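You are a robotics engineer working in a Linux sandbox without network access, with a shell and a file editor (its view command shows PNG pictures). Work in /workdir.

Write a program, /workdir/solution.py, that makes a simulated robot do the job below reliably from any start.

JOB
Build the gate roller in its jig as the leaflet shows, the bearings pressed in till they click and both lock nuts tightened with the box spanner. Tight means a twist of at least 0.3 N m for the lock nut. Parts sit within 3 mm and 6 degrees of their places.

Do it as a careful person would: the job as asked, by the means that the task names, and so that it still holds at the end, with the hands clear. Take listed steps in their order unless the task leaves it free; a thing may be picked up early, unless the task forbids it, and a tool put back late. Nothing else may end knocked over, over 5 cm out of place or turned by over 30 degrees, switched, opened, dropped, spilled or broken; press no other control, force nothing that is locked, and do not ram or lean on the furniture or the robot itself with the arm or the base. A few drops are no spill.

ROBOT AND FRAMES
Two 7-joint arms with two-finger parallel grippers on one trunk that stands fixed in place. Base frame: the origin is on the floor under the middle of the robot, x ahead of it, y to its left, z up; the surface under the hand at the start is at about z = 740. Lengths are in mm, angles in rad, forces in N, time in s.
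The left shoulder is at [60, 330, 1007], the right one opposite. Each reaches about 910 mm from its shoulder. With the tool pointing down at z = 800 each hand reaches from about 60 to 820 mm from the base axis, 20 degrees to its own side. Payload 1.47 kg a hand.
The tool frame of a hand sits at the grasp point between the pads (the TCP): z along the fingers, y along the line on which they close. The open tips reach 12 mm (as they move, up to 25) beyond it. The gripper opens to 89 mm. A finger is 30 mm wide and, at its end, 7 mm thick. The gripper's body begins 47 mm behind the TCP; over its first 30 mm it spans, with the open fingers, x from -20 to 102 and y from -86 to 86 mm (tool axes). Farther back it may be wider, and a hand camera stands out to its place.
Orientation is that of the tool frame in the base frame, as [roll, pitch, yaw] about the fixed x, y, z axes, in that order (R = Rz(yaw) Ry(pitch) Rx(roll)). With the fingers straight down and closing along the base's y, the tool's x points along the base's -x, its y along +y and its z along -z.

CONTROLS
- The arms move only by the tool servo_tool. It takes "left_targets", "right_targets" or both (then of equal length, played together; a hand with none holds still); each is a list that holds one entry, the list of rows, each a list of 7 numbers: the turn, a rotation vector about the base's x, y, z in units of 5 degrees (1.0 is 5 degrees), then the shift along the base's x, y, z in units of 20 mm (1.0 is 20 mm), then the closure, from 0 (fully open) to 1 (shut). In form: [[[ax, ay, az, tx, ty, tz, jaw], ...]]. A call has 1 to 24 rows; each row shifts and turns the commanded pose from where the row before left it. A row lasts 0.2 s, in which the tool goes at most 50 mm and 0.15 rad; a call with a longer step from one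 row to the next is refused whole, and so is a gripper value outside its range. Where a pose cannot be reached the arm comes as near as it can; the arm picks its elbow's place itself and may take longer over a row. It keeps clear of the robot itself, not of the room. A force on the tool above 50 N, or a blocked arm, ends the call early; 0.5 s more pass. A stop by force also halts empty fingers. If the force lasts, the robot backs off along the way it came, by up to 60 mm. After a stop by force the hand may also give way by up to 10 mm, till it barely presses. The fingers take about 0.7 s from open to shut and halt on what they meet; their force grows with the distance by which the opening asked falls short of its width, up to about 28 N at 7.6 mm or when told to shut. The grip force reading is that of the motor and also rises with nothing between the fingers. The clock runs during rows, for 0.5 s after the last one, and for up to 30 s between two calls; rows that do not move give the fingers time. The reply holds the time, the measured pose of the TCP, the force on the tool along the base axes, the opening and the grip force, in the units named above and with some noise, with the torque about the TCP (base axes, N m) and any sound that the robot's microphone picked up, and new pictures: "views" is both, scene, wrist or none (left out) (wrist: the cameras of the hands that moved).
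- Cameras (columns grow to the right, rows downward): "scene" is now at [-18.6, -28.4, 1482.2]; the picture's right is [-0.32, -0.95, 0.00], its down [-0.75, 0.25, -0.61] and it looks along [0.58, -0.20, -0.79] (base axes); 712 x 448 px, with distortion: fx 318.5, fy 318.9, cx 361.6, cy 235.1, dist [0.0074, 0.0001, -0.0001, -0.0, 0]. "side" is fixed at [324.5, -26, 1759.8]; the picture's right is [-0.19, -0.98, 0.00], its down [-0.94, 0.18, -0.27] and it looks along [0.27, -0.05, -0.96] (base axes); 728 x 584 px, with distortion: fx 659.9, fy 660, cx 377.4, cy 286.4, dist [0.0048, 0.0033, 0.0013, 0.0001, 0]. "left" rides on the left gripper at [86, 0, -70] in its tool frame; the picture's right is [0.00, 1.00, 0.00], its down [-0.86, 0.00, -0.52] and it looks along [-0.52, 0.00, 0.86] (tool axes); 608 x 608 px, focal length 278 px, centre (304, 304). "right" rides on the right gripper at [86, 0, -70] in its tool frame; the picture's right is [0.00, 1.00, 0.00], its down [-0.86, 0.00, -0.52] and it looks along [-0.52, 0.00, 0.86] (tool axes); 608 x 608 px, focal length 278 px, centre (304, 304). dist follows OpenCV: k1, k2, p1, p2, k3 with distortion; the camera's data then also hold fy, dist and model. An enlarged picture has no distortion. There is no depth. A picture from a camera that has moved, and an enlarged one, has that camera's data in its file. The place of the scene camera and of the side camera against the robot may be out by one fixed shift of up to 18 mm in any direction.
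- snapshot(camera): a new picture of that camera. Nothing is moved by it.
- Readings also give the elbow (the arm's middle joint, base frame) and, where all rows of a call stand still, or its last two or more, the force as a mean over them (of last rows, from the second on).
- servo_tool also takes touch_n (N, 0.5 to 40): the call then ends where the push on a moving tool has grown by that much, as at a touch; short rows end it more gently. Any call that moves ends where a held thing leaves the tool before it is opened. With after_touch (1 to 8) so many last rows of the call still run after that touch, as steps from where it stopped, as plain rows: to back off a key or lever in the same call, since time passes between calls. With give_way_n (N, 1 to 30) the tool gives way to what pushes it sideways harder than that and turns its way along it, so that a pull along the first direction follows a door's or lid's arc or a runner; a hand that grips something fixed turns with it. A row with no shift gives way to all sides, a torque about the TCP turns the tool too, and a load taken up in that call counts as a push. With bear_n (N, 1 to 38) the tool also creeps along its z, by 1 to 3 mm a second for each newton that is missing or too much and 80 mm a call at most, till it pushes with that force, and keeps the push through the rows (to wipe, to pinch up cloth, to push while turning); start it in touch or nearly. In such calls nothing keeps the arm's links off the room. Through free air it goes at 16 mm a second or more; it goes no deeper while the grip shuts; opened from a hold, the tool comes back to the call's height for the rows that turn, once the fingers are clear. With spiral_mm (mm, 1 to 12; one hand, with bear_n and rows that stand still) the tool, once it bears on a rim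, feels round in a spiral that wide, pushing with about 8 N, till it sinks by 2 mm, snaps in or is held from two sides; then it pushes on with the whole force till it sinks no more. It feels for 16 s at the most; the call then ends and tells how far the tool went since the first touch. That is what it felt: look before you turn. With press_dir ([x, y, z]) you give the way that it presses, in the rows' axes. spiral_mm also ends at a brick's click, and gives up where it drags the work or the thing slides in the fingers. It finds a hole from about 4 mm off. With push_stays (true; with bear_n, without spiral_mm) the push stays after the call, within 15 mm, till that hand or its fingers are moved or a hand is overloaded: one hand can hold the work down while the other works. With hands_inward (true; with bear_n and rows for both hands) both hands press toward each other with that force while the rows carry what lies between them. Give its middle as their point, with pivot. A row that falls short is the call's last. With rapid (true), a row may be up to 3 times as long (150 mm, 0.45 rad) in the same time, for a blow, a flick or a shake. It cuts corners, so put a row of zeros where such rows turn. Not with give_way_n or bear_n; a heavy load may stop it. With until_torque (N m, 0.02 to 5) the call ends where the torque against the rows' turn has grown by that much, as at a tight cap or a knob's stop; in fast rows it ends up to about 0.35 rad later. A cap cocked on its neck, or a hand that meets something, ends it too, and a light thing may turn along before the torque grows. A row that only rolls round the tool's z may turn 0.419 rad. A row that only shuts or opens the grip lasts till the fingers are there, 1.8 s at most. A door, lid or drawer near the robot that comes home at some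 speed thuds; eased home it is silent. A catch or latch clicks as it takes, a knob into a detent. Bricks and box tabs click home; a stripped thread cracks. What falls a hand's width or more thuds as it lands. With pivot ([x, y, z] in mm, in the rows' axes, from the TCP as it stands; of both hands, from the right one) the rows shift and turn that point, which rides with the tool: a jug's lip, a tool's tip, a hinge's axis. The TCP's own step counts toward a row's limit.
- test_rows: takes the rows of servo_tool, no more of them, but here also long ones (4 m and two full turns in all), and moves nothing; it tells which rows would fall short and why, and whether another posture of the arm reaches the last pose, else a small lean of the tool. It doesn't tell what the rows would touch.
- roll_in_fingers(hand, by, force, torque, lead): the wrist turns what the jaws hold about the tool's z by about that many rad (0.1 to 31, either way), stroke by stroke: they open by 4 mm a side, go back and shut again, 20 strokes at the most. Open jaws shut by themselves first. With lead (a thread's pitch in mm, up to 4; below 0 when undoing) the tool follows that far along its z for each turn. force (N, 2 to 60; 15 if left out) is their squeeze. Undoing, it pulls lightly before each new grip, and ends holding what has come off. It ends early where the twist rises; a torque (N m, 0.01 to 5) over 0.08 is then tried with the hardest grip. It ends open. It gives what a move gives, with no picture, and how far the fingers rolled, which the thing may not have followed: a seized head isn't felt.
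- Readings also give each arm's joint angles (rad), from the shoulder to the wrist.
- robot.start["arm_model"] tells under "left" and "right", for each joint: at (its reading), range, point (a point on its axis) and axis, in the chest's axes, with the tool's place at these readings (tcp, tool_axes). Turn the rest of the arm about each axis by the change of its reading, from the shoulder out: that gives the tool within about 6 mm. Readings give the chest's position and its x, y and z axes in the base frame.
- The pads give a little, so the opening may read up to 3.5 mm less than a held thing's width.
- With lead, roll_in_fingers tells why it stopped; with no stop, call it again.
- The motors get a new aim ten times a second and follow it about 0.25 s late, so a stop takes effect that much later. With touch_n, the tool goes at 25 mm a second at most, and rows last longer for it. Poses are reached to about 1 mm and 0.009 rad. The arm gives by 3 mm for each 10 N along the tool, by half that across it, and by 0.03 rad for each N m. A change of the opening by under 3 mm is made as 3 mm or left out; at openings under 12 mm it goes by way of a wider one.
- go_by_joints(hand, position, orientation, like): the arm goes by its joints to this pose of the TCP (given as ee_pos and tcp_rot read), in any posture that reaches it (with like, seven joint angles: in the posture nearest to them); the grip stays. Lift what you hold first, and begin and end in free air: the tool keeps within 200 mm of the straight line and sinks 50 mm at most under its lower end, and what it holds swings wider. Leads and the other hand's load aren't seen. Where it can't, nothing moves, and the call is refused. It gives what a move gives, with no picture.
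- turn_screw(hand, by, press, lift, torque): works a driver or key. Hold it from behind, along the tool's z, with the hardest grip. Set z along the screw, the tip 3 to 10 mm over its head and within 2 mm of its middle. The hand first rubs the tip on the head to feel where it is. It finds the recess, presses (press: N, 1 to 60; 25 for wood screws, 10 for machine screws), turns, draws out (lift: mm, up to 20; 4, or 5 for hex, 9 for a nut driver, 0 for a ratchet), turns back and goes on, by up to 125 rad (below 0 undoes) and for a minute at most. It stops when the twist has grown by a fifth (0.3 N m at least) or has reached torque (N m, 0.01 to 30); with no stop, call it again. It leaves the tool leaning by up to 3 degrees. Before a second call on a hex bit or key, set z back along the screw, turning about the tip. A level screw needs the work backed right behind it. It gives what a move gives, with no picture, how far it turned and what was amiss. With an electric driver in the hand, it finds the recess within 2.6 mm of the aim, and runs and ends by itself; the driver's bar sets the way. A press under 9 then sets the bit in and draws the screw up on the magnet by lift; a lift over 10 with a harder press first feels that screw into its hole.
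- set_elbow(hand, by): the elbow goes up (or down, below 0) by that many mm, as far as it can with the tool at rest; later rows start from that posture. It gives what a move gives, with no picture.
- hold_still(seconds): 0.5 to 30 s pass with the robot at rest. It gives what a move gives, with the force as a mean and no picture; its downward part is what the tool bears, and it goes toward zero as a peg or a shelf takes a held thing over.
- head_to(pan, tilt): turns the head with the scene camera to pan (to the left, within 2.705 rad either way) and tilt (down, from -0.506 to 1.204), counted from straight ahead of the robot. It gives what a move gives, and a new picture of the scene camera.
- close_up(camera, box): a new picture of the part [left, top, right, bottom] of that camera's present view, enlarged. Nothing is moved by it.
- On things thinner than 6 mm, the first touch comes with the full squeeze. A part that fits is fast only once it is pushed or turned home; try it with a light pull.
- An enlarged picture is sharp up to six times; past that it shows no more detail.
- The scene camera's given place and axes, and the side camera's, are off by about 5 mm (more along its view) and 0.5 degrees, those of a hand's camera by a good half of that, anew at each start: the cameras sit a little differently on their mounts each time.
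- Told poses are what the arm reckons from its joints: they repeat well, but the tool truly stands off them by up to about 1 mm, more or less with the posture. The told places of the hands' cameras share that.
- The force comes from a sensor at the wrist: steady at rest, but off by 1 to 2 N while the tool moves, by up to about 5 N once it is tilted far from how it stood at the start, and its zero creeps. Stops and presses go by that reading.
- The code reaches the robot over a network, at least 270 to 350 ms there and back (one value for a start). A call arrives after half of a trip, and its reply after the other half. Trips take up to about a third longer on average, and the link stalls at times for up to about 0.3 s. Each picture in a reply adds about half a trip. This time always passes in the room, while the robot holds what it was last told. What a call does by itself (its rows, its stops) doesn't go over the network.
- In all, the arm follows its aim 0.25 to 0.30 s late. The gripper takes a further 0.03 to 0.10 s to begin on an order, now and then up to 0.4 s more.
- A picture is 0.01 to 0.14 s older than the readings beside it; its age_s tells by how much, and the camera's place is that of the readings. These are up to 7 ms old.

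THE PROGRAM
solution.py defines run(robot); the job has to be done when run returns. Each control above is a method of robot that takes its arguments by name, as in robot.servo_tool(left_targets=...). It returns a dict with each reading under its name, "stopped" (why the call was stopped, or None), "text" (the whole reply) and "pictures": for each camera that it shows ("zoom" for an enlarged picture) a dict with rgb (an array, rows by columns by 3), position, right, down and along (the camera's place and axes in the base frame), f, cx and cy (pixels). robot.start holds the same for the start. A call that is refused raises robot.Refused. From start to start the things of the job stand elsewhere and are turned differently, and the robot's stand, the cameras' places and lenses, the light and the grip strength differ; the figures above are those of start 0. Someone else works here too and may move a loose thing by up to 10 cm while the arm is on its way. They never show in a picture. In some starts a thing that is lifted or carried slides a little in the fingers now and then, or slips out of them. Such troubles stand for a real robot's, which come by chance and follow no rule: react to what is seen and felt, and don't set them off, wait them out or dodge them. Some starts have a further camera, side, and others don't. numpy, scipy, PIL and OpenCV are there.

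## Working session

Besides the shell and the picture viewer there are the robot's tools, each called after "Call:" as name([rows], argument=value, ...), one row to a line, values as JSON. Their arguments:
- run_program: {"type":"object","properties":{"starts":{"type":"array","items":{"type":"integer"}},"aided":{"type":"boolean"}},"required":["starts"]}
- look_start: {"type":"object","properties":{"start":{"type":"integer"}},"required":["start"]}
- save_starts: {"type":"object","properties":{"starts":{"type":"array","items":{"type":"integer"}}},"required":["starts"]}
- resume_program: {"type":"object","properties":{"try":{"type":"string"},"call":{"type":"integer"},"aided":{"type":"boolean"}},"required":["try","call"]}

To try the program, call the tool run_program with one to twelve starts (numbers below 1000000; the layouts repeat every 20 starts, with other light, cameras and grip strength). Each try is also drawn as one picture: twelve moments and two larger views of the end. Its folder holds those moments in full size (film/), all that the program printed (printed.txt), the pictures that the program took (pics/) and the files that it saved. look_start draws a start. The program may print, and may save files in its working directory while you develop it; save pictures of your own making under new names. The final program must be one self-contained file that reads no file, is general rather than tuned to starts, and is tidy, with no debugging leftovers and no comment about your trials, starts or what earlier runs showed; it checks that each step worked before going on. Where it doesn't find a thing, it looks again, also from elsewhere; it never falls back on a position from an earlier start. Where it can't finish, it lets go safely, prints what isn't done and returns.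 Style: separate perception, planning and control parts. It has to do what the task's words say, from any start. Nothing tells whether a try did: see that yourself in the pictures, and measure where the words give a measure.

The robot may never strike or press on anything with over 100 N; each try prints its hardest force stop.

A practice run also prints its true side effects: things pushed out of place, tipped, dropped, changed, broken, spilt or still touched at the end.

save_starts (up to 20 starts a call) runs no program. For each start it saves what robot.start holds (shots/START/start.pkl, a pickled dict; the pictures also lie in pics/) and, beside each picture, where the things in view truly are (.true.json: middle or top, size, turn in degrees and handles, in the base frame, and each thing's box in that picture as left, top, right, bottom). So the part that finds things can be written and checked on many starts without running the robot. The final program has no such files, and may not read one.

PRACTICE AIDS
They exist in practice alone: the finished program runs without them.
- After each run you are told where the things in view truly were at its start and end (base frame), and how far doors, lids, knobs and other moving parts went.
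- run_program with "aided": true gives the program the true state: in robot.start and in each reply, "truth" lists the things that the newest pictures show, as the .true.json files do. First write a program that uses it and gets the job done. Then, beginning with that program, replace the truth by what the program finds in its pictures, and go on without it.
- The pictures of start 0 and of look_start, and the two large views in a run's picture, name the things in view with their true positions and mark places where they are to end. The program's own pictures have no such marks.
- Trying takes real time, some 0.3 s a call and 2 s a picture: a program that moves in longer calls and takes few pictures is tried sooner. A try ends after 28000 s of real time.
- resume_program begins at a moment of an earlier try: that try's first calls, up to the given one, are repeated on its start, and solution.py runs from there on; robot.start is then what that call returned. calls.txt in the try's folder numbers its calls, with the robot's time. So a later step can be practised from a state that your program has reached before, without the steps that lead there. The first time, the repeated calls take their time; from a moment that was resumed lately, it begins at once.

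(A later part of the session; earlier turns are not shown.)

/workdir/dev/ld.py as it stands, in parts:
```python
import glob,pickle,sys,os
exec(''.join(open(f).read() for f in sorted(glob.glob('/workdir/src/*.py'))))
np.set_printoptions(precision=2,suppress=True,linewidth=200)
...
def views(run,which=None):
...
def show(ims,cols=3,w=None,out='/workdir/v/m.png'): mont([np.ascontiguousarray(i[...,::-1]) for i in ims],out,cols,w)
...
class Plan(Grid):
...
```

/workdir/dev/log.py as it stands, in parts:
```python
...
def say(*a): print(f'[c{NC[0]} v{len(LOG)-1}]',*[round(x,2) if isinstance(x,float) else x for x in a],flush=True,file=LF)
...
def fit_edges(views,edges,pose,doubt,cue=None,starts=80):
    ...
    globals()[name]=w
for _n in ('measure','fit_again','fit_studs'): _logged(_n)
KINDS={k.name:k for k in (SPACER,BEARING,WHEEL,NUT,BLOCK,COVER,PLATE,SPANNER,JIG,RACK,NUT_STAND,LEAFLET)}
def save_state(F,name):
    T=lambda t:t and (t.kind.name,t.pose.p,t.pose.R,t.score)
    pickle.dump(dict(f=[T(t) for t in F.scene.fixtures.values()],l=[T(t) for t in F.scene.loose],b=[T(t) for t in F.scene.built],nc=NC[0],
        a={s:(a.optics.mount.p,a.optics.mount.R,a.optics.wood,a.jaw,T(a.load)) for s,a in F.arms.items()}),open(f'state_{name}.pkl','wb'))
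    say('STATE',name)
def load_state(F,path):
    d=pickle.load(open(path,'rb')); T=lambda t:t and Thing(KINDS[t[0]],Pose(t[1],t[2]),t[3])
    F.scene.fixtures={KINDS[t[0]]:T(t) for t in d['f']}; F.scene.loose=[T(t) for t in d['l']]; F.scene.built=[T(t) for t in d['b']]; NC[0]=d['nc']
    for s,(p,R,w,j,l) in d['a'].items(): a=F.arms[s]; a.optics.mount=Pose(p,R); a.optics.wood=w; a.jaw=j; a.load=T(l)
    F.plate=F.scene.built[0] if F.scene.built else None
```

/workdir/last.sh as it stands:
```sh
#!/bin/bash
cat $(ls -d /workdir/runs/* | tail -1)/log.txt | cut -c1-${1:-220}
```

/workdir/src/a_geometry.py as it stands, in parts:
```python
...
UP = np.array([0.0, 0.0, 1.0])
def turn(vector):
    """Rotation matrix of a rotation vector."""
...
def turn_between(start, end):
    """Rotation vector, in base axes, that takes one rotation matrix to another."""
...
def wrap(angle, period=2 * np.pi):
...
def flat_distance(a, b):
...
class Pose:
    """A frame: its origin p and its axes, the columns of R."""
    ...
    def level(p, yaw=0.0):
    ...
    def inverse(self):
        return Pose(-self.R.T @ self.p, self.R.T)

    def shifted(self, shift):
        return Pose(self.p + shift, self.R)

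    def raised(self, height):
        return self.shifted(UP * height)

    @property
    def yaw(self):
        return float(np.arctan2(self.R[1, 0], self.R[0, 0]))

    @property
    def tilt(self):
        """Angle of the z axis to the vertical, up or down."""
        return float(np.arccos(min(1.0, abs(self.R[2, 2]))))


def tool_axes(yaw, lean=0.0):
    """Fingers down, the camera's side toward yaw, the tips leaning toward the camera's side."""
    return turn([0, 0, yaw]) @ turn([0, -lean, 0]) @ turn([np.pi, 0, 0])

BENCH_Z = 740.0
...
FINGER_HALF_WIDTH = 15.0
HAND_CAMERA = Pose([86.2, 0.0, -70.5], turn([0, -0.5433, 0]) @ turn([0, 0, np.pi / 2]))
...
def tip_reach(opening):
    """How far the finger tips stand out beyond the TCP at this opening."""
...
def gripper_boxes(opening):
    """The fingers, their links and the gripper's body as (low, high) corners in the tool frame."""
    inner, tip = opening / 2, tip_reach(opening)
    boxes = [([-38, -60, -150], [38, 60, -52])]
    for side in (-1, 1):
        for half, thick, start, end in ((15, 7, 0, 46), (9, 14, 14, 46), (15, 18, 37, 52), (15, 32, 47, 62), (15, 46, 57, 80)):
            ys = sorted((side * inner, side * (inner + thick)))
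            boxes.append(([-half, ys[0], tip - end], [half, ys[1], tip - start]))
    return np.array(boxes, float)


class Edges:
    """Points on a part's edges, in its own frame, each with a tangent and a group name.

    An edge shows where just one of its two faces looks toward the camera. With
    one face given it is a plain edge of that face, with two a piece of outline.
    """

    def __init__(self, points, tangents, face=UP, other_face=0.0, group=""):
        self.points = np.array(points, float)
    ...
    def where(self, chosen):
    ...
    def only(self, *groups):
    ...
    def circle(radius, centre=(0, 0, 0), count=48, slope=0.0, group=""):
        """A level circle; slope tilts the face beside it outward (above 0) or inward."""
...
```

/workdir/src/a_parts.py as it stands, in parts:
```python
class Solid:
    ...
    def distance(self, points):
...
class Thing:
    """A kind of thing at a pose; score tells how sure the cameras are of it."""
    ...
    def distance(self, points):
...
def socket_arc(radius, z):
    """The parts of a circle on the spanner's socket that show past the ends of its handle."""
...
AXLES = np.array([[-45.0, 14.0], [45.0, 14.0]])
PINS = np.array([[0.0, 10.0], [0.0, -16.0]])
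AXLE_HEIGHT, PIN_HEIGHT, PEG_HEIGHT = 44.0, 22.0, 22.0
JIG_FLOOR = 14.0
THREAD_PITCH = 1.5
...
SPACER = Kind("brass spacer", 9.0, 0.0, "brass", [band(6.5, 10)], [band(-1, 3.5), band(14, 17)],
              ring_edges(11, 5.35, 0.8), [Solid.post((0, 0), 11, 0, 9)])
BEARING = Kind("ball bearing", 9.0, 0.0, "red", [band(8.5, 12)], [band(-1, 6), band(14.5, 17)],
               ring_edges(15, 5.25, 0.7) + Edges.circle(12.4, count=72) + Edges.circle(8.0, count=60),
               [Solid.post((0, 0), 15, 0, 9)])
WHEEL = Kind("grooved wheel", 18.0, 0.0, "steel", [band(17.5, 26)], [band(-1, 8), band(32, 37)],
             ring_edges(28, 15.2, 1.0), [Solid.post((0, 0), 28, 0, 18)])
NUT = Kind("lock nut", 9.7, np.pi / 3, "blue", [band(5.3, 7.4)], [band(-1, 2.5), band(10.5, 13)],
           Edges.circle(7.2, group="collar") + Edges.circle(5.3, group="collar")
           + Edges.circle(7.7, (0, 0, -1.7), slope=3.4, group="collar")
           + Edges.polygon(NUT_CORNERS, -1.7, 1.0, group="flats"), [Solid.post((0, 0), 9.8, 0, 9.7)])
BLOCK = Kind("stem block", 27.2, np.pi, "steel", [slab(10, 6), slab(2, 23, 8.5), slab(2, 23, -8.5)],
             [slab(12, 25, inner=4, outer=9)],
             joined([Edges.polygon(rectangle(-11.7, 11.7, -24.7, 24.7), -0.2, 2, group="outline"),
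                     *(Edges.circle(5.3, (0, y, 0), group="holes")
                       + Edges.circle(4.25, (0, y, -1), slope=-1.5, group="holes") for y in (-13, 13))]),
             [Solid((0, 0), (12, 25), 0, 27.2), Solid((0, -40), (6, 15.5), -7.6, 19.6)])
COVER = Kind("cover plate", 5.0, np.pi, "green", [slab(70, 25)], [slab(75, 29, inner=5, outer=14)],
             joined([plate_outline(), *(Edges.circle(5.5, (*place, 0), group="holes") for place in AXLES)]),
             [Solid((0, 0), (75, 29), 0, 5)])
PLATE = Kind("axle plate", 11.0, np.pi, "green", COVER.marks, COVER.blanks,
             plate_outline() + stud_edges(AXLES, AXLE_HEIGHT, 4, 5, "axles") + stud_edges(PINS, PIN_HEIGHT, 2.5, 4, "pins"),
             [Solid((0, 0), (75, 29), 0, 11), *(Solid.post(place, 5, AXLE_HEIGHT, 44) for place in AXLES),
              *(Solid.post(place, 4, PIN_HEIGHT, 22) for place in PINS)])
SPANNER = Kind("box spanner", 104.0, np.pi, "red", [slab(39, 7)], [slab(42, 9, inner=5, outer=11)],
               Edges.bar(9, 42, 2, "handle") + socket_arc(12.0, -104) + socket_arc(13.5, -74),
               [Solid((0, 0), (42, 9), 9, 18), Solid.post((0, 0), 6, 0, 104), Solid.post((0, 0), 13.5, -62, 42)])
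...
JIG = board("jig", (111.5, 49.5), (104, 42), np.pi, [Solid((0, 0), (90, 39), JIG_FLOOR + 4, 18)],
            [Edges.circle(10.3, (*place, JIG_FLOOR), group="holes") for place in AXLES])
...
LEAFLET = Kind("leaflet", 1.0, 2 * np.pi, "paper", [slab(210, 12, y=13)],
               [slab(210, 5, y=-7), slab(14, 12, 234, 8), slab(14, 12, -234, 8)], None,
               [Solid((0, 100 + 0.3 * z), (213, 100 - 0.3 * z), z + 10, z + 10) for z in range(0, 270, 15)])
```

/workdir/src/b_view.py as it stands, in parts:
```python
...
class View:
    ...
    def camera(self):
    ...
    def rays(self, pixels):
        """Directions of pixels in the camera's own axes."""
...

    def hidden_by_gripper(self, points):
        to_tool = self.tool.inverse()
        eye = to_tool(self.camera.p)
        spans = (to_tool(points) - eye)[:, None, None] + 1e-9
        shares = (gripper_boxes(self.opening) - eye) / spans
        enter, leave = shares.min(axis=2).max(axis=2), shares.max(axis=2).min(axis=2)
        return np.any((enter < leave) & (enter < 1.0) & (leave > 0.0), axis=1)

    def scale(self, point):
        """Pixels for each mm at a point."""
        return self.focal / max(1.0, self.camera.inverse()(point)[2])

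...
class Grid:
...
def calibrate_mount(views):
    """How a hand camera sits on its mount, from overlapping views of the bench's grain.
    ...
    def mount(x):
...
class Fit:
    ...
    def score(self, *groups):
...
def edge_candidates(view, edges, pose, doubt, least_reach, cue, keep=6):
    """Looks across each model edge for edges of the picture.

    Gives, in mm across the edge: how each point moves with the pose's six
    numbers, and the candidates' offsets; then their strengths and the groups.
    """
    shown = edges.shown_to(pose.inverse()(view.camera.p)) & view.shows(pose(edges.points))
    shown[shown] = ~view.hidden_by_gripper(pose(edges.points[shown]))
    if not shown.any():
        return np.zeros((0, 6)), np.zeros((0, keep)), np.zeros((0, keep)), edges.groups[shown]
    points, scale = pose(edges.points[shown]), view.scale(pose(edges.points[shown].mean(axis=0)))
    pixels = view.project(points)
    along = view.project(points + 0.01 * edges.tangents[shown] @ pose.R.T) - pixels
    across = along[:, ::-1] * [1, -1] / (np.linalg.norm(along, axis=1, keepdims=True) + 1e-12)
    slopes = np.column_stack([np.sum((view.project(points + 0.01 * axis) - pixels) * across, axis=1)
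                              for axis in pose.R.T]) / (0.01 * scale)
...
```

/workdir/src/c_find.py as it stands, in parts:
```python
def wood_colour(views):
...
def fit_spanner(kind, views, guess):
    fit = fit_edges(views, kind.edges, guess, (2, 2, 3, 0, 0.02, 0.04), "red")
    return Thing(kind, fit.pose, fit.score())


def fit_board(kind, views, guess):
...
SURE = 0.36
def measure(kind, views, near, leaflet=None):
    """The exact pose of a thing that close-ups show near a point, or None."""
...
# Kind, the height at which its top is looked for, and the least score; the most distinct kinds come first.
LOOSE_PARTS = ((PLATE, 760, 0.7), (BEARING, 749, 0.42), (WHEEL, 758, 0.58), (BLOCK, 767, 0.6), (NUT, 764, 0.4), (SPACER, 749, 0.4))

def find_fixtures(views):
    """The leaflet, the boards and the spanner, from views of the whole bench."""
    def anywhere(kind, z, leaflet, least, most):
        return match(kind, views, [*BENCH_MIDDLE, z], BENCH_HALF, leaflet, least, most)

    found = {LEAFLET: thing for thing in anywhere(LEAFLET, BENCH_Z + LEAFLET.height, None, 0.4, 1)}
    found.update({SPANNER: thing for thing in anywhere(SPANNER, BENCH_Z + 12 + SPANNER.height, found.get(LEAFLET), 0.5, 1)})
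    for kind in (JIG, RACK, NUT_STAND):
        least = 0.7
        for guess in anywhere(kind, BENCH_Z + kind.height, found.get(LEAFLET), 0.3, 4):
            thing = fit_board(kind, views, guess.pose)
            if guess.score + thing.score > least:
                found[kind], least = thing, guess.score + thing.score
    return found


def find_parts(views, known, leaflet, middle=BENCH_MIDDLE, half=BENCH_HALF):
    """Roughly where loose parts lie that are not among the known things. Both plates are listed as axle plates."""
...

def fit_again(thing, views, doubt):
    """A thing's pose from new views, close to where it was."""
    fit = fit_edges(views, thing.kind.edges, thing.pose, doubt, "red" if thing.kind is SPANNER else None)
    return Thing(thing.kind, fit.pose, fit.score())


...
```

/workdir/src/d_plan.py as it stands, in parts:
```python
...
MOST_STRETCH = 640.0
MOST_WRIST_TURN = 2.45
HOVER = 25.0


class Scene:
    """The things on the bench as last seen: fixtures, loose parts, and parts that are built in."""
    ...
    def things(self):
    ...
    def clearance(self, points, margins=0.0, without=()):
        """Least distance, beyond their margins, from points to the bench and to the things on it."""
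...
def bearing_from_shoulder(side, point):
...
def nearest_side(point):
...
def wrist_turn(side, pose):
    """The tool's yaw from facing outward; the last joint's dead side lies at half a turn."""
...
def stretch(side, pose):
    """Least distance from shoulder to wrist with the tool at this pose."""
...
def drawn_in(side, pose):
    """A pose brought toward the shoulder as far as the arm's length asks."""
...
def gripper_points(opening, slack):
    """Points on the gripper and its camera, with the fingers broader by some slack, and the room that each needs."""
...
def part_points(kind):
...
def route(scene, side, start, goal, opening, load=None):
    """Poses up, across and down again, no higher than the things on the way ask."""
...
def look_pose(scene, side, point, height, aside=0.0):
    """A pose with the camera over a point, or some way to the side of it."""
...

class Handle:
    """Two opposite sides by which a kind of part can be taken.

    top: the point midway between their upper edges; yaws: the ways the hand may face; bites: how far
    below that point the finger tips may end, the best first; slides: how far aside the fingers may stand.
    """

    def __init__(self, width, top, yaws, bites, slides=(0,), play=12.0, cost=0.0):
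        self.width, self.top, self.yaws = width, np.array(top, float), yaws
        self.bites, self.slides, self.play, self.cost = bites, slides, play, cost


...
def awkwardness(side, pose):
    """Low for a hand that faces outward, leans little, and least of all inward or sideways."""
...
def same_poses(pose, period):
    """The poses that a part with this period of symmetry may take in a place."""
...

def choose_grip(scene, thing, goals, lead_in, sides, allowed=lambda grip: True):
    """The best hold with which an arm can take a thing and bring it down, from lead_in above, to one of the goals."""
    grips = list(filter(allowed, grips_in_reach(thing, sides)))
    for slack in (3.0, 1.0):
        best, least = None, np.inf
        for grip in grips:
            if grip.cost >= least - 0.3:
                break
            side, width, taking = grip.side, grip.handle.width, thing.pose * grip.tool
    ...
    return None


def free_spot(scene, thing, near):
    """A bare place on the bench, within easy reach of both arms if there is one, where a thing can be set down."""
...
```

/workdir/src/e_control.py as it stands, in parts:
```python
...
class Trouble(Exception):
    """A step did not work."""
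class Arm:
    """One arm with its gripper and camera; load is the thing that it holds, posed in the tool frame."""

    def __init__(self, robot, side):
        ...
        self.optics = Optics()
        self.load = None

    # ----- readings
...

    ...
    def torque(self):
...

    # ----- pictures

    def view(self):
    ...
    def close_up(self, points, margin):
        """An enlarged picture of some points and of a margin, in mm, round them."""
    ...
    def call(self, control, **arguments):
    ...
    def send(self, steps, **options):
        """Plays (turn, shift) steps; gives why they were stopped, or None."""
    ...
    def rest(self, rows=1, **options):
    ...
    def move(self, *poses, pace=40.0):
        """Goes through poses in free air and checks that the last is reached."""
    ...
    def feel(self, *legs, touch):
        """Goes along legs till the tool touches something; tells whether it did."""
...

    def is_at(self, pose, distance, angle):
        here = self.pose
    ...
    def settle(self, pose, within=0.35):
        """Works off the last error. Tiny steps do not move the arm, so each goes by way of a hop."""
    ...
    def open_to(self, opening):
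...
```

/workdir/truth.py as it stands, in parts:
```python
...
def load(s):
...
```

View /workdir/v/m.png

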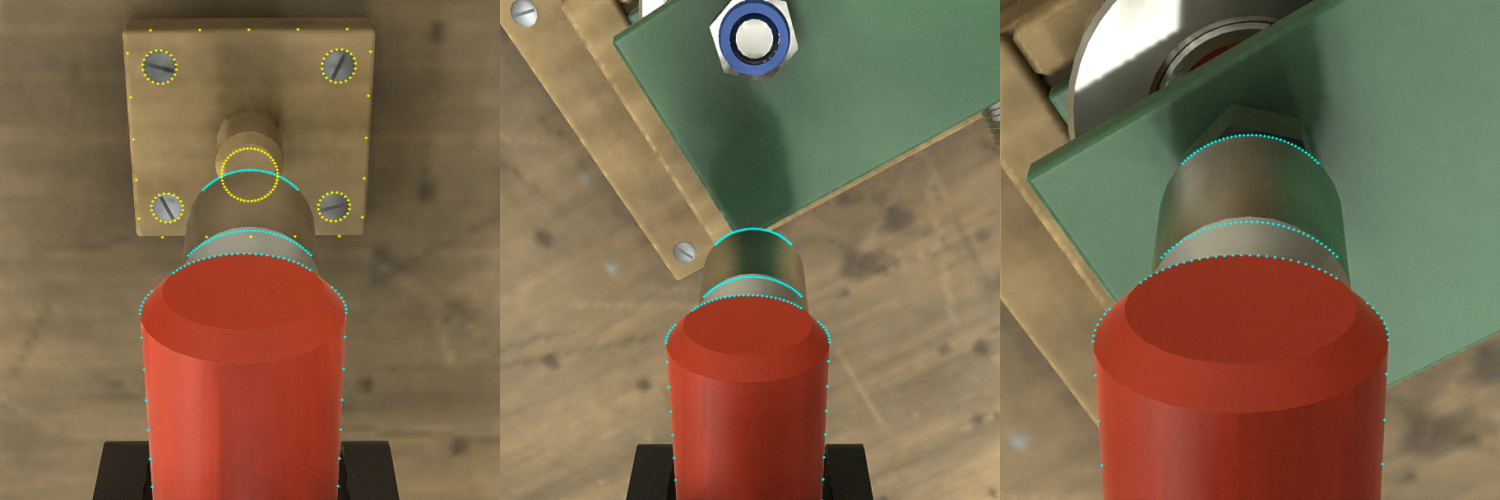

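```bash
cd /workdir/dev; cat > m8.py <<'E'
from ld import *
V=views(12)
v=V[5]; k=v.rgb.shape[0]/500
for px in ((249,132),(249,111)):
    d=v.camera.R@v.rays(np.array(px)*k); print([v.camera.p+d*(549.3+r-v.camera.p[0])/d[0] for r in (6,7,7.5)])
v=V[7]; ims=[]
for z in (104,74):
    pl=Plan(v,v.tool*Pose([-1.5,0,10.8+z],turn([np.pi,0,0])),18,.06); im=np.clip(pl.rgb*1.9,0,255).astype(np.uint8)
    for r in (11,12,13.5): 
        for a in np.arange(0,6.28,.05): cv2.circle(im,(int(300+r/.06*np.cos(a)),int(300+r/.06*np.sin(a))),1,(0,255,255),-1)
    ims.append(im)
im=cv2.imread('/workdir/runs/003_start0/pics/073_zoom.png')[...,::-1]; h=im.shape[0]
ims.append(cv2.resize(np.clip(im[int(.3*h):int(.9*h),int(.2*h):int(.8*h)]*1.4,0,255).astype(np.uint8),(601,601)))
show(ims,3)
E
python3 m8.py
```

```text
[array([555.3 , 389.63, 764.12]), array([556.3 , 389.61, 766.92]), array([556.8 , 389.6 , 768.32])]
[array([555.3 , 389.68, 750.02]), array([556.3 , 389.66, 753.  ]), array([556.8 , 389.65, 754.49])]
```

View /workdir/v/m.png

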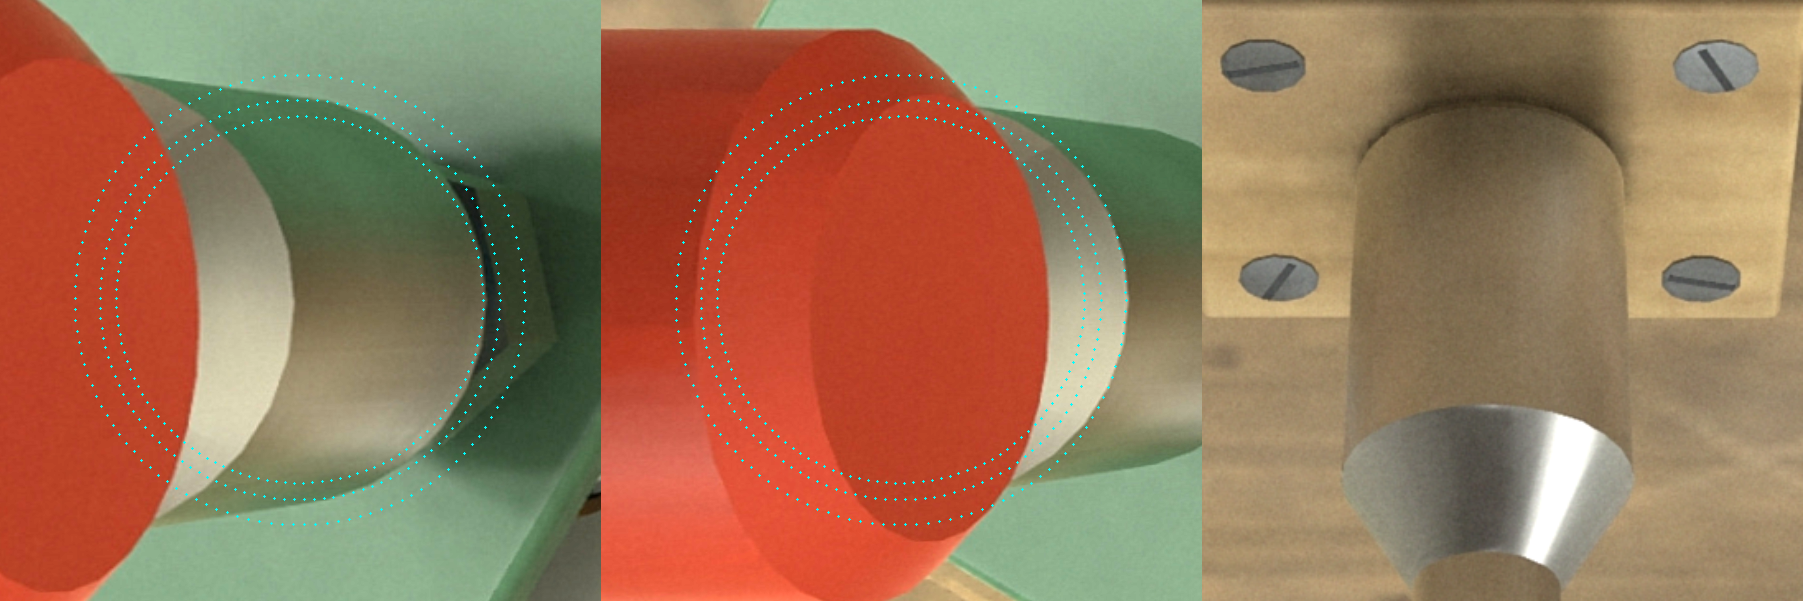

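```bash
cd /workdir && python3 - <<'E'
def sub(p,*pairs):
    p='/workdir/src/'+p; s=open(p).read()
    for a,b in zip(pairs[::2],pairs[1::2]):
        assert a in s,(p,a); s=s.replace(a,b)
    open(p,'w').write(s)
open('/workdir/ed.py','w').write('''def sub(p,*pairs):
    p=p if p.startswith('/') else '/workdir/src/'+p; s=open(p).read()
    for a,b in zip(pairs[::2],pairs[1::2]):
        assert s.count(a)==1,(p,s.count(a),a); s=s.replace(a,b)
    open(p,'w').write(s)
def cut(p,a,b,new):
    p=p if p.startswith('/') else '/workdir/src/'+p; s=open(p).read(); assert s.count(a)==1,(s.count(a),a); i=s.index(a); j=s.index(b,i+1) if b else len(s)
    open(p,'w').write(s[:i]+new+s[j:])
''')
from ed import *
sub('a_parts.py','socket_arc(12.0, -104) + socket_arc(13.5, -74)','socket_arc(12, -104) + socket_arc(12, -78)','44.0, 22.0, 22.0','44.0, 22.0, 12.0')
sub('a_geometry.py','(9, 14, 14, 46)','(9, 14, 8, 46)')
sub('c_find.py','fit_edges(views, kind.edges, guess, (2, 2, 3, 0, 0.02, 0.04), "red")','fit_edges(views, kind.edges.only("handle"), guess, (2, 2, 3, 0, 0.01, 0.04), "red")')
cut('c_find.py','def fit_again',None,'''def follow(thing, views, *doubts):
    """A thing's pose from new views, close to where it was. A wider doubt counts only if it fits clearly better."""
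    best = None
    for doubt in doubts:
        fit = fit_edges(views, thing.kind.edges, thing.pose, np.multiply(doubt, [1, 1, 1, 1, 1, thing.kind.period > 0]), starts=120)
        if best is None or fit.score() > best.score() + 0.04:
            best = fit
    return Thing(thing.kind, best.pose, best.score())
''')
sub('d_plan.py','MOST_WRIST_TURN = 2.45','MOST_WRIST_TURN = 2.85',
'''class Handle:''','''def sight_pose(scene, side, over, opening, load, marks):
    """A pose beside the one over a seat from which the camera sees some marks past the load, from as nearly above as it can."""
    hand = np.vstack([gripper_points(round(opening), 0.0)[0], load.pose(part_points(load.kind))])

    def cost(pose):
        eye = (pose * HAND_CAMERA).p
        rays = eye + (marks - eye) * np.linspace(0.2, 1.0, 30)[:, None, None]
        hidden = (Thing(load.kind, pose * load.pose).distance(rays).min(axis=0) < 5) | behind_gripper(pose, eye, opening, marks)
        return 300 * hidden.mean() + flat_distance(eye, marks.mean(axis=0)) + 0.6 * np.linalg.norm(pose.p - over.p)

    poses = [over.shifted(turn(UP * over.yaw) @ [-back, aside, higher])
             for back in (0, 25, 45, 70, 95) for aside in (0, 35, -35, 60, -60) for higher in (0, 22, 45)]
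    fitting = (pose for pose in sorted(poses, key=cost) if stretch(side, pose) <= MOST_STRETCH and scene.clearance(pose(hand)) > 9)
    return next(fitting, over)


class Seat:
    """A place for a kind of part, given in the frame of the thing that takes it, the anchor.

    depth: how far the part slides into it; period: the turn after which the part fits again, 0 for any;
    edges: those of the anchor by which the camera takes aim; short: how far above it the part is let go.
    """

    def __init__(self, kind, anchor, local, depth, period, edges=None, short=0.0):
        self.kind, self.anchor, self.local, self.depth = kind, anchor, local, depth
        self.period, self.edges, self.short = period, edges, short

    @property
    def pose(self):
        return self.local if self.anchor is None else self.anchor.pose * self.local

    def height_of(self, thing):
        """How far a thing stands above the seat if it is in line with it, else None."""
        off = self.pose.inverse() * thing.pose
        is_turned = self.period > 0 and abs(wrap(off.yaw, self.period)) > 0.08
        return off.p[2] if np.hypot(*off.p[:2]) < 4 and off.tilt < 0.08 and not is_turned else None


def seats_on(plate):
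    """The places on the axle plate, in the leaflet's order."""
    def seat(kind, place, top, studs, short=0.0):
        tips = PLATE.edges.where(np.linalg.norm(PLATE.edges.points[:, None, :2] - studs, axis=2).min(axis=1) < 6)
        depth = tips.points[:, 2].max() - top + kind.height
        return Seat(kind, plate, Pose([*place, top]), depth, 2 * np.pi * (len(studs) > 1), tips, short)

    def on_each_axle(kind, top, short=0.0):
        return [seat(kind, axle, top, [axle], short) for axle in AXLES]

    return [*on_each_axle(SPACER, 9), *on_each_axle(WHEEL, 18), *on_each_axle(BEARING, 18, short=9), *on_each_axle(SPACER, 27),
            seat(BLOCK, PINS.mean(axis=0), 27, PINS), seat(COVER, (0, 0), 32, AXLES), *on_each_axle(NUT, 41.7, short=9.8)]


class Handle:''',
'def choose_grip(scene, thing, goals, lead_in, sides, allowed=lambda grip: True):\n    """The best hold with which an arm can take a thing and bring it down, from lead_in above, to one of the goals."""\n',
'def choose_grip(scene, thing, seat, sides, allowed=lambda grip: True):\n    """The best hold with which an arm can both take a thing and bring it down into a seat, or None."""\n    goals, lead_in = same_poses(seat.pose.raised(seat.short), seat.period), seat.depth - seat.short + AIMING_HEIGHT\n',
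'HOVER = 25.0','HOVER = 25.0\nAIMING_HEIGHT = 13.0')
cut('b_view.py','    def hidden_by_gripper','    def scale','')
sub('b_view.py','~view.hidden_by_gripper(pose(edges.points[shown]))','~behind_gripper(view.tool, view.camera.p, view.opening, pose(edges.points[shown]))')
sub('a_geometry.py','class Edges:','''def behind_gripper(tool, eye, opening, points):
    """Which of some points the gripper hides from an eye."""
    to_tool = tool.inverse()
    spans = (to_tool(points) - to_tool(eye))[:, None, None] + 1e-9
    shares = (gripper_boxes(opening) - to_tool(eye)) / spans
    enter, leave = shares.min(axis=2).max(axis=2), shares.max(axis=2).min(axis=2)
    return np.any((enter < leave) & (enter < 1.0) & (leave > 0.0), axis=1)


class Edges:''')
sub('e_control.py','''        self.load = None
''','''        self.grip = self.load = None
''','load is the thing that it holds, posed in the tool frame.','load is the thing that it holds by its grip, posed in the tool frame.',
'''    # ----- pictures
''','''    @property
    def heard(self):
        return str(self.reading.get("heard", ""))

    @property
    def held(self):
        return Thing(self.load.kind, self.pose * self.load.pose)

    def is_shut_on(self, width):
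        return -4.0 < self.opening - width < 2.0

    # ----- pictures
''',
'''    def is_at(''','''    def nudge(self, shift=(0, 0, 0), spin=0.0, rows=1, **options):
        """Shifts the arm's aim and turns it about the vertical, whether or not the tool can follow."""
        return self.send([(UP * spin / rows, np.divide(shift, rows))] * rows + [(np.zeros(3), np.zeros(3))], **options)

    def is_at(''')
E
cat > src/f_cell.py <<'E'


SIGNS = {"left": 1, "right": -1}
PARKED = {side: Pose([430, sign * 420, 1000], tool_axes(0)) for side, sign in SIGNS.items()}
ELBOW_UP = [0, -0.3, 0, 2.2, 0, 1.2, 0]
# The left hand's survey of the bench as x, y, z, yaw and lean; the right hand's is its mirror image.
SURVEY = ((470, 420, 950, 0, 0), (690, 400, 950, 0, 0.45), (690, 110, 950, 0, 0.45), (600, 230, 930, 0, 0),
          (500, 120, 930, -2.3, 0), (500, 120, 930, -0.2, 0), (500, 120, 930, 1.8, 0))


class Cell:
    """Both arms and the scene; one arm works at a time."""

    def __init__(self, robot):
        self.arms = {side: Arm(robot, side) for side in SIGNS}
        self.scene = Scene()

    def unfold(self):
        for side in ("right", "left"):
            self.arms[side].call("go_by_joints", hand=side, position=PARKED[side].p.tolist(),
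                                 orientation=[np.pi, 0, 0], like=ELBOW_UP)

    def travel(self, arm, goal):
        arm.move(*route(self.scene, arm.side, arm.pose, goal, arm.opening, arm.load), goal)

    def use(self, side):
        """An arm, with the other one parked out of its way."""
        for arm in self.arms.values():
            if arm.side != side and not arm.is_at(PARKED[arm.side], 30, 0.3):
                self.travel(arm, PARKED[arm.side])
        return self.arms.get(side)


class Lookout:
    """Carries the cameras to where they can see, and keeps the scene up to date."""

    def __init__(self, cell):
        self.cell, self.scene = cell, cell.scene

    @property
    def leaflet(self):
        return self.scene.fixtures.get(LEAFLET)

    def sweep(self, side):
        arm, views = self.cell.use(side), []
        for x, y, z, yaw, lean in SURVEY:
            self.cell.travel(arm, Pose([x, y * SIGNS[side], z], tool_axes(yaw * SIGNS[side], lean)))
            views.append(arm.view())
        return views

    def first_survey(self):
        views = []
        for side, arm in self.cell.arms.items():
            own = self.sweep(side)
            arm.optics.wood = wood_colour(own)
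            arm.optics.mount, mismatch = calibrate_mount(own)
            say(side, HAND_CAMERA.R @ arm.optics.mount.p, mismatch)
            views += own
        self.scene.fixtures = find_fixtures(views)
        self.scene.loose = find_parts(views, self.scene.things(), self.leaflet)
        for t in self.scene.things(): say(t)

    def look_at(self, arm, point, height, radius, sides=(0,)):
        views = []
        for aside in sides:
            pose = look_pose(self.scene, arm.side, point, height, aside)
            if pose is not None:
                self.cell.travel(arm, pose)
                views.append(arm.close_up(point, radius))
        return views

    def look_round(self, point):
        """Adds to the scene what lies near a point and is not in it yet."""
        point = np.array([point[0], point[1], BENCH_Z])
        views = self.look_at(self.cell.use(nearest_side(point)), point, 250, 200, (-70, 70))
        new = find_parts(views, self.scene.things(), self.leaflet, point[:2], (170, 170))
        say('round', new)
        self.scene.loose[:0] = new

    def look_everywhere(self):
        views = [view for side in SIGNS for view in self.sweep(side)]
        self.scene.loose = []
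        self.scene.loose = find_parts(views, self.scene.things(), self.leaflet)
        say('everywhere', self.scene.loose)

    def measure_board(self, kind, guess):
        views = self.look_at(self.cell.use(nearest_side(guess.p)), guess.p, 215, kind.radius, (-50, 50))
        self.scene.fixtures[kind] = fit_board(kind, views, guess)
        say(self.scene.fixtures[kind])
        return self.scene.fixtures[kind]

    def inspect(self, guess):
        """Takes a close look at a loose thing. What it shows takes the guess's place in the scene."""
        kind, near = guess.kind, guess.pose.p
        kinds = (PLATE, COVER) if kind in (PLATE, COVER) else (kind,)
        views = self.look_at(self.cell.use(nearest_side(near)), near, 200 if PLATE in kinds else 165, min(kind.radius, 75) + 16,
                             (-50, 50) if kind in (PLATE, COVER, NUT) else (0,))
        thing = max(filter(None, (measure(each, views, near, self.leaflet) for each in kinds)), key=lambda t: t.score, default=None)
        say('inspect', guess, thing)
        self.scene.loose.remove(guess)
        if thing is None or any(other.kind is thing.kind and np.linalg.norm(other.pose.p - thing.pose.p) < 7 for other in self.scene.built):
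            return None
        self.scene.loose.insert(0, thing)
        return thing

    def locate(self, kind):
        """A loose part of a kind, freshly measured: where it was, else round about there, else anywhere."""
        def guesses():
            return sorted((thing for thing in self.scene.loose if thing.kind.marks is kind.marks), key=lambda t: t.kind is not kind)

        def first_true(things):
            return next((thing for thing in map(self.inspect, things) if thing is not None and thing.kind is kind), None)

        for is_last_round in (False, True):
            for guess in guesses():
                thing = self.inspect(guess)
                if thing is None and not is_last_round:
                    known = guesses()
                    self.look_round(guess.pose.p)
                    thing = first_true([each for each in guesses() if each not in known])
                if thing is not None and thing.kind is kind:
                    return thing
            if not is_last_round:
                self.look_everywhere()
        raise Trouble(f"no {kind.name} is to be found")
E
cat > src/g_hands.py <<'E'


class Handler:
    """Takes things, carries them and slides them into seats."""

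    def __init__(self, cell):
        self.cell, self.scene = cell, cell.scene

    def pick(self, thing, grip):
        arm = self.cell.use(grip.side)
        arm.open_to(grip.opening)
        self.cell.travel(arm, thing.pose * grip.tool.raised(30))
        seen = follow(thing, [arm.close_up(thing.pose.p, min(thing.kind.radius, 75) + 10)], (1.3, 1.3, 0, 0, 0, 0))
        say('hover', seen.score, seen.pose.p - thing.pose.p)
        if seen.score < 0.3:
            raise Trouble(f"the {thing.kind.name} is no longer where it was")
        thing.pose = seen.pose
        taking = thing.pose * grip.tool
        arm.settle(thing.pose * grip.tool.raised(30), within=0.6)
        arm.feel((thing.pose * grip.tool.raised(12), 3.0), (taking, 1.5), (taking, 1.5), touch=5)
        say('down', arm.pose.p - taking.p)
        if not arm.is_at(taking, 2.5, 0.03):
            raise Trouble(f"something is in the way at the {thing.kind.name}")
        arm.open_to(0)
        say('shut', arm.opening, arm.force)
        if not arm.is_shut_on(grip.handle.width):
            arm.open_to(grip.opening)
            raise Trouble(f"the fingers missed the {thing.kind.name}")
        arm.grip, arm.load = grip, Thing(thing.kind, arm.pose.inverse() * thing.pose)
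        self.scene.loose.remove(thing)
        if arm.feel((arm.pose.raised(HOVER), 4.0), touch=11):
            self.let_go(arm, 0.0)
            raise Trouble(f"the {thing.kind.name} did not come along")
        return arm

    def see_load(self, arm):
        """Measures how the load sits in the fingers."""
        held = arm.held
        if not arm.is_shut_on(arm.grip.handle.width):
            raise Trouble(f"the {held.kind.name} has slipped")
        marks, margin = ([[45, 0, 0], [-45, 0, 0], [0, 0, -104]], 14) if held.kind is SPANNER else ([0, 0, 0], min(held.kind.radius, 75) + 10)
        view = arm.close_up(held.pose(marks), margin)
        seen = follow(held, [view], (1.0, 1.0, 0.6, 0.02, 0.02, 0.015), (3.0, 3.0, 3.0, 0.1, 0.1, 0.03))
        new = view.tool.inverse() * seen.pose
        say('in hand', seen.score, new.p, new.p - arm.load.pose.p, turn_between(arm.load.pose.R, new.R), arm.opening)
        if seen.score < SURE:
            raise Trouble(f"the {held.kind.name} does not sit in the fingers as it should")
        arm.load.pose = new

    def take_aim(self, arm, seat, goal):
        """Measures the seat's anchor with the very camera, held the same way, that measures the load."""
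        over = (goal * arm.load.pose.inverse()).raised(seat.depth - seat.short + AIMING_HEIGHT)
        marks = seat.anchor.pose(seat.edges.points[::4])
        self.cell.travel(arm, sight_pose(self.scene, arm.side, over, arm.opening, arm.load, marks))
        is_long = np.ptp(marks, axis=0).max() > 30
        fit = fit_edges([arm.close_up(marks, 9)], seat.edges, seat.anchor.pose, (1.3, 1.3, 0, 0, 0, 0.008 * is_long))
        say('aim', fit.score(), fit.pose.p - seat.anchor.pose.p)
        if fit.score() < 0.3:
            raise Trouble(f"the place for the {seat.kind.name} does not show")
        goal, seat.anchor.pose = fit.pose * seat.anchor.pose.inverse() * goal, fit.pose
        return goal

    def slide_in(self, arm, seat, goal):
        """Brings the load down to its goal in a seat; gives how far short of it the load has stopped."""
        if seat.edges is not None:
            goal = self.take_aim(arm, seat, goal)
        depth = seat.depth - seat.short
        self.cell.travel(arm, (goal * arm.load.pose.inverse()).raised(depth + AIMING_HEIGHT))
        self.see_load(arm)
        home = goal * arm.load.pose.inverse()
        arm.move(home.raised(depth + 4), home.raised(depth + 4), pace=6.0)
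        arm.settle(home.raised(depth + 4))

        def gap():
            return arm.pose.p[2] - home.p[2]

        for touch in (6, 9, 9, 12):
            arm.feel(*((home.raised(height), pace) for height, pace in ((depth - 4, 1.0), (3, 3.0), (-2, 1.0))
                       if -2 <= height < gap()), touch=touch)
            say('slide', arm.pose.p - home.p, depth, arm.force)
            if gap() < 2.0 or not arm.is_shut_on(arm.grip.handle.width):
                break
            if touch > 6 and gap() > depth - 3:
                arm.rest(3, bear_n=8, spiral_mm=3, press_dir=[0, 0, -1])
                say('spiral', arm.pose.p - home.p, arm.force)
                home = Pose([*arm.pose.p[:2], home.p[2]], home.R)
        return gap()

    def let_go(self, arm, rise):
        """Opens the fingers and draws them up; the load becomes a loose thing again."""
        thing = arm.held
        arm.open_to(arm.grip.handle.width + 6)
        arm.grip = arm.load = None
        self.scene.loose.insert(0, thing)
        arm.move(drawn_in(arm.side, arm.pose.raised(rise)), pace=10.0)
        return thing

    def put(self, arm, seat, goal):
        gap = self.slide_in(arm, seat, goal)
        if gap > max(2.5, seat.depth - seat.short - 3):
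            raise Trouble(f"the {seat.kind.name} does not go into its place")
        return self.let_go(arm, max(seat.depth - seat.short, 10) + AIMING_HEIGHT - gap)

    def resting_place(self, thing):
        spot = free_spot(self.scene, thing, self.scene.fixtures[JIG].pose.p)
        return Seat(thing.kind, None, Pose(spot), 4.0, 0.0)

    def set_aside(self, arm):
        """Sets the load down on a bare part of the bench."""
        seat = self.resting_place(arm.held)
        home = min((goal * arm.load.pose.inverse() for goal in same_poses(seat.pose, 0)), key=lambda pose: awkwardness(arm.side, pose))
        self.cell.travel(arm, home.raised(20))
        arm.feel((home.raised(-2), 1.5), touch=6)
        self.let_go(arm, HOVER)

    def recover(self):
        """After a step has failed: both hands end free and empty."""
        for arm in self.cell.arms.values():
            if arm.load is not None and arm.opening < 3.0:
                lost, arm.grip, arm.load = arm.held, None, None
                self.scene.loose.insert(0, Thing(lost.kind, Pose([*lost.pose.p[:2], BENCH_Z + lost.kind.height], lost.pose.R)))
            if not arm.is_at(PARKED[arm.side], 30, 0.3):
                arm.feel((drawn_in(arm.side, arm.pose.raised(30)), 5.0), touch=14)
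            if arm.load is not None:
                self.set_aside(arm)
E
rm src/f_job.py; cat > src/h_job.py <<'E'


# =============================================================================
# The job
# =============================================================================

ATTEMPTS = 9
PRESS_LEAN, PRESS_OPENING, MOST_PRESS = 0.35, 13.0, 46.0
LEFT_FOR_SPANNER = 2.2
TIGHTENING_TORQUE = 0.55


class Job:
    def __init__(self, robot):
        self.cell = Cell(robot)
        self.scene, self.lookout, self.handler = self.cell.scene, Lookout(self.cell), Handler(self.cell)
        self.setbacks = (Trouble, robot.Refused)

    def persist(self, step, *arguments):
        """Repeats a step until it gives a result, freeing the hands after each setback."""
        for _ in range(ATTEMPTS):
            try:
                result = step(*arguments)
                if result:
                    return result
            except self.setbacks as setback:
                print(f"Setback: {setback}")
                say('SETBACK', setback)
                self.free_hands()
        raise Trouble("it did not work in several attempts")

    def free_hands(self):
        for _ in range(3):
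            try:
                return self.handler.recover()
            except self.setbacks as setback:
                print(f"Setback: {setback}")
                say('SETBACK', setback)

    def sides_for(self, thing):
        return sorted(SIGNS, key=lambda side: side != nearest_side(thing.pose.p))

    # ----- parts

    def bring(self, thing, seat):
        """Puts a thing into a seat, or, if no one grip does that, on the bench where it is easier to take."""
        grip = choose_grip(self.scene, thing, seat, self.sides_for(thing), lambda grip: grip.is_square or thing.kind is not NUT)
        if grip is None:
            seat = self.handler.resting_place(thing)
            grip = choose_grip(self.scene, thing, seat, self.sides_for(thing))
        say(grip, seat.anchor is None)
        if grip is None:
            raise Trouble(f"there is no way to take the {thing.kind.name}")
        arm = self.handler.pick(thing, grip)
        if thing.kind is NUT and seat.anchor is not None:
            self.start_nut(arm, seat, grip.goal)
        else:
            self.handler.put(arm, seat, grip.goal)

    def build_in(self, seat):
        """One move toward a filled seat; gives the part once it is seen to sit there."""
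        thing = self.lookout.locate(seat.kind)
        height = seat.height_of(thing)
        say('height', height)
        if height is not None and height > LEFT_FOR_SPANNER + 1.5 and seat.kind is NUT:
            self.run_nut_down(thing, height)
        elif height is not None and abs(height) < {NUT: LEFT_FOR_SPANNER + 1.5, BEARING: 10.0}.get(seat.kind, 2.5):
            if seat.kind is BEARING:
                self.press_bearing(seat, thing)
            self.scene.loose.remove(thing)
            self.scene.built.append(Thing(thing.kind, Pose.level([*thing.pose.p[:2], seat.pose.p[2]], thing.pose.yaw)))
            return self.scene.built[-1]
        else:
            self.bring(thing, seat)
        return None

    def press_bearing(self, seat, bearing):
        """Presses with the corners of the leaning finger tips, one each side of the axle, so that none bears on the wheel."""
        arm = self.cell.use(nearest_side(bearing.pose.p))
        axes = tool_axes(bearing_from_shoulder(arm.side, bearing.pose.p), PRESS_LEAN)
        home = Pose([*bearing.pose.p[:2], seat.pose.p[2]] - axes @ [-FINGER_HALF_WIDTH, 0, tip_reach(PRESS_OPENING)], axes)
        arm.open_to(PRESS_OPENING)
        self.cell.travel(arm, home.raised(34))
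        arm.settle(home.raised(34))
        arm.feel((home.raised(5), 2.5), (home.raised(-4), 1.0), touch=4)
        say('press touch', arm.pose.p - home.p, arm.opening)
        if arm.pose.p[2] - home.p[2] > 12:
            raise Trouble("the fingers do not get down to the bearing")
        unloaded, pushed, clicked = arm.force, np.zeros(3), False
        while not clicked and (arm.force - unloaded)[2] < MOST_PRESS - 3 and pushed[2] > -50:
            step = np.array([*0.25 * (arm.force - unloaded)[:2], -3.0 if (arm.force - unloaded)[2] < 25 else -1.5])
            if arm.nudge(step):
                raise Trouble("the press on the bearing was stopped")
            pushed, clicked = pushed + step, "snap" in arm.heard or "click" in arm.heard
        say('pressed', clicked, arm.force, pushed, arm.pose.p - home.p)
        arm.nudge(-pushed, rows=4)
        clicked = clicked or "snap" in arm.heard
        arm.move(home.raised(38), pace=10.0)
        if not clicked:
            raise Trouble("the bearing did not click")

    # ----- nuts

    def start_nut(self, arm, seat, goal):
        """Sets a nut on its axle and gives it a first turn."""
        if self.handler.slide_in(arm, seat, goal) > 2.0:
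            raise Trouble("the nut does not sit on its axle")
        arm.call("roll_in_fingers", hand=arm.side, by=2 * np.pi, force=15, lead=THREAD_PITCH)
        self.handler.let_go(arm, HOVER)

    def run_nut_down(self, nut, height):
        """Turns a nut on with the fingers, stopping well before it bears on the cover."""
        arm = self.cell.use(nearest_side(nut.pose.p))
        hold = Pose([0, 0, tip_reach(17) - 8.0], tool_axes(0))
        taking = min((pose * hold for pose in same_poses(Pose.level(nut.pose.p, nut.pose.yaw), NUT.period)),
                     key=lambda pose: awkwardness(arm.side, pose))
        arm.open_to(26)
        self.cell.travel(arm, taking.raised(18))
        arm.settle(taking.raised(18))
        if arm.feel((taking, 2.0), (taking, 2.0), touch=5):
            raise Trouble("the fingers do not get round the nut")
        angle = 2 * np.pi * (height - LEFT_FOR_SPANNER) / THREAD_PITCH
        arm.call("roll_in_fingers", hand=arm.side, by=min(angle, 25.0), force=15, lead=THREAD_PITCH)
        arm.move(arm.pose.raised(HOVER), pace=10.0)

    def tighten(self, arm, seat, nut):
        """Strokes of the held spanner until the nut is tight."""
        for stroke in range(5):
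            self.engage(arm, seat, nut, 2.2)
            zero = arm.torque[2]
            sweep = wrist_turn(arm.side, arm.pose) + 2.7
            stopped = arm.nudge(spin=-sweep, rows=int(sweep / 0.07), until_torque=0.15)
            say('stroke', stopped, arm.torque, arm.force, arm.pose)
            done = False
            if stopped:
                for i in range(60):
                    arm.nudge(spin=-0.02)
                    say(arm.torque[2] - zero, arm.pose, arm.opening, arm.force)
                    if abs(arm.torque[2] - zero) > TIGHTENING_TORQUE:
                        done = True
                        break
            for i in range(20):
                if abs(arm.torque[2] - zero) < 0.05:
                    break
                arm.nudge(spin=0.02)
                say('back', arm.torque[2] - zero, arm.pose)
            arm.feel((arm.pose.raised(28), 4.0), touch=12)
            if done:
                return

    def engage(self, arm, seat, nut, wrist):
        foot = seat.pose.raised(SPANNER.height - NUT.height + 1.0)
        def facing(goals):
            return min(goals, key=lambda goal: abs(wrist_turn(arm.side, goal * arm.load.pose.inverse()) - wrist))
        over = (facing(same_poses(foot, 0)) * arm.load.pose.inverse()).raised(12 + AIMING_HEIGHT)
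        self.cell.travel(arm, sight_pose(self.scene, arm.side, over, arm.opening, arm.load, nut.pose(NUT.edges.points[::8])))
        seen = measure(NUT, [arm.close_up(nut.pose.p, 22)], nut.pose.p)
        say('nut', seen, seat.height_of(seen))
        for off in (np.pi / 6, 0):
            socket = Seat(SPANNER, None, Pose.level([*seen.pose.p[:2], foot.p[2]], seen.pose.yaw + off), 12.0, NUT.period)
            gap = self.handler.slide_in(arm, socket, facing(same_poses(socket.pose, NUT.period)))
            say('engage', off, gap)
            if gap < 3:
                return
            arm.move(arm.pose.raised(18))

    def do(self):
        self.cell.unfold()
        self.lookout.first_survey()
        jig = self.lookout.measure_board(JIG, self.scene.fixtures[JIG].pose)
        plate = self.persist(self.build_in, Seat(PLATE, jig, Pose([0, 0, JIG_FLOOR + 5]), 8.0, 2 * np.pi, JIG.edges))
        seats = seats_on(plate)
        parts = []
        for seat in seats:
            parts.append(self.persist(self.build_in, seat))
            save_state(self.cell, str(len(parts)))
        self.finish(seats[-2:], parts[-2:])

    def finish(self, seats, nuts):
        spanner = self.lookout.locate(SPANNER)
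        place = Seat(SPANNER, None, spanner.pose, PEG_HEIGHT, 2 * np.pi)
        arm = self.handler.pick(spanner, choose_grip(self.scene, spanner, place, ["left"]))
        for seat, nut in zip(seats, nuts):
            self.tighten(arm, seat, nut)
        self.handler.put(arm, place, place.pose)
        self.cell.use(None)


def run(robot):
    Job(robot).do()
E
python3 - <<'E'
import sys; sys.path.insert(0,'/workdir')
from ed import *
sub('c_find.py','''    found.update({SPANNER: thing for thing in anywhere(SPANNER, BENCH_Z + 12 + SPANNER.height, found.get(LEAFLET), 0.5, 1)})
''','','"""The leaflet, the boards and the spanner, from','"""The leaflet and the boards, from',
'((PLATE, 760, 0.7), (BEARING, 749, 0.42), (WHEEL, 758, 0.58), (BLOCK, 767, 0.6), (NUT','((SPANNER, 856, 0.7), (PLATE, 760, 0.7), (BEARING, 749, 0.42), (WHEEL, 758, 0.58),\n               (BLOCK, 767, 0.6), (NUT')
sub('/workdir/dev/log.py',"('measure','fit_again','fit_studs')","('measure','follow')","    F.plate=F.scene.built[0] if F.scene.built else None\n","","    T=lambda t:t and (t.kind.name","    F.arms['left'].rest(); T=lambda t:t and (t.kind.name")
E
./build.sh dev/log.py
```

```text
1654 solution.py
```

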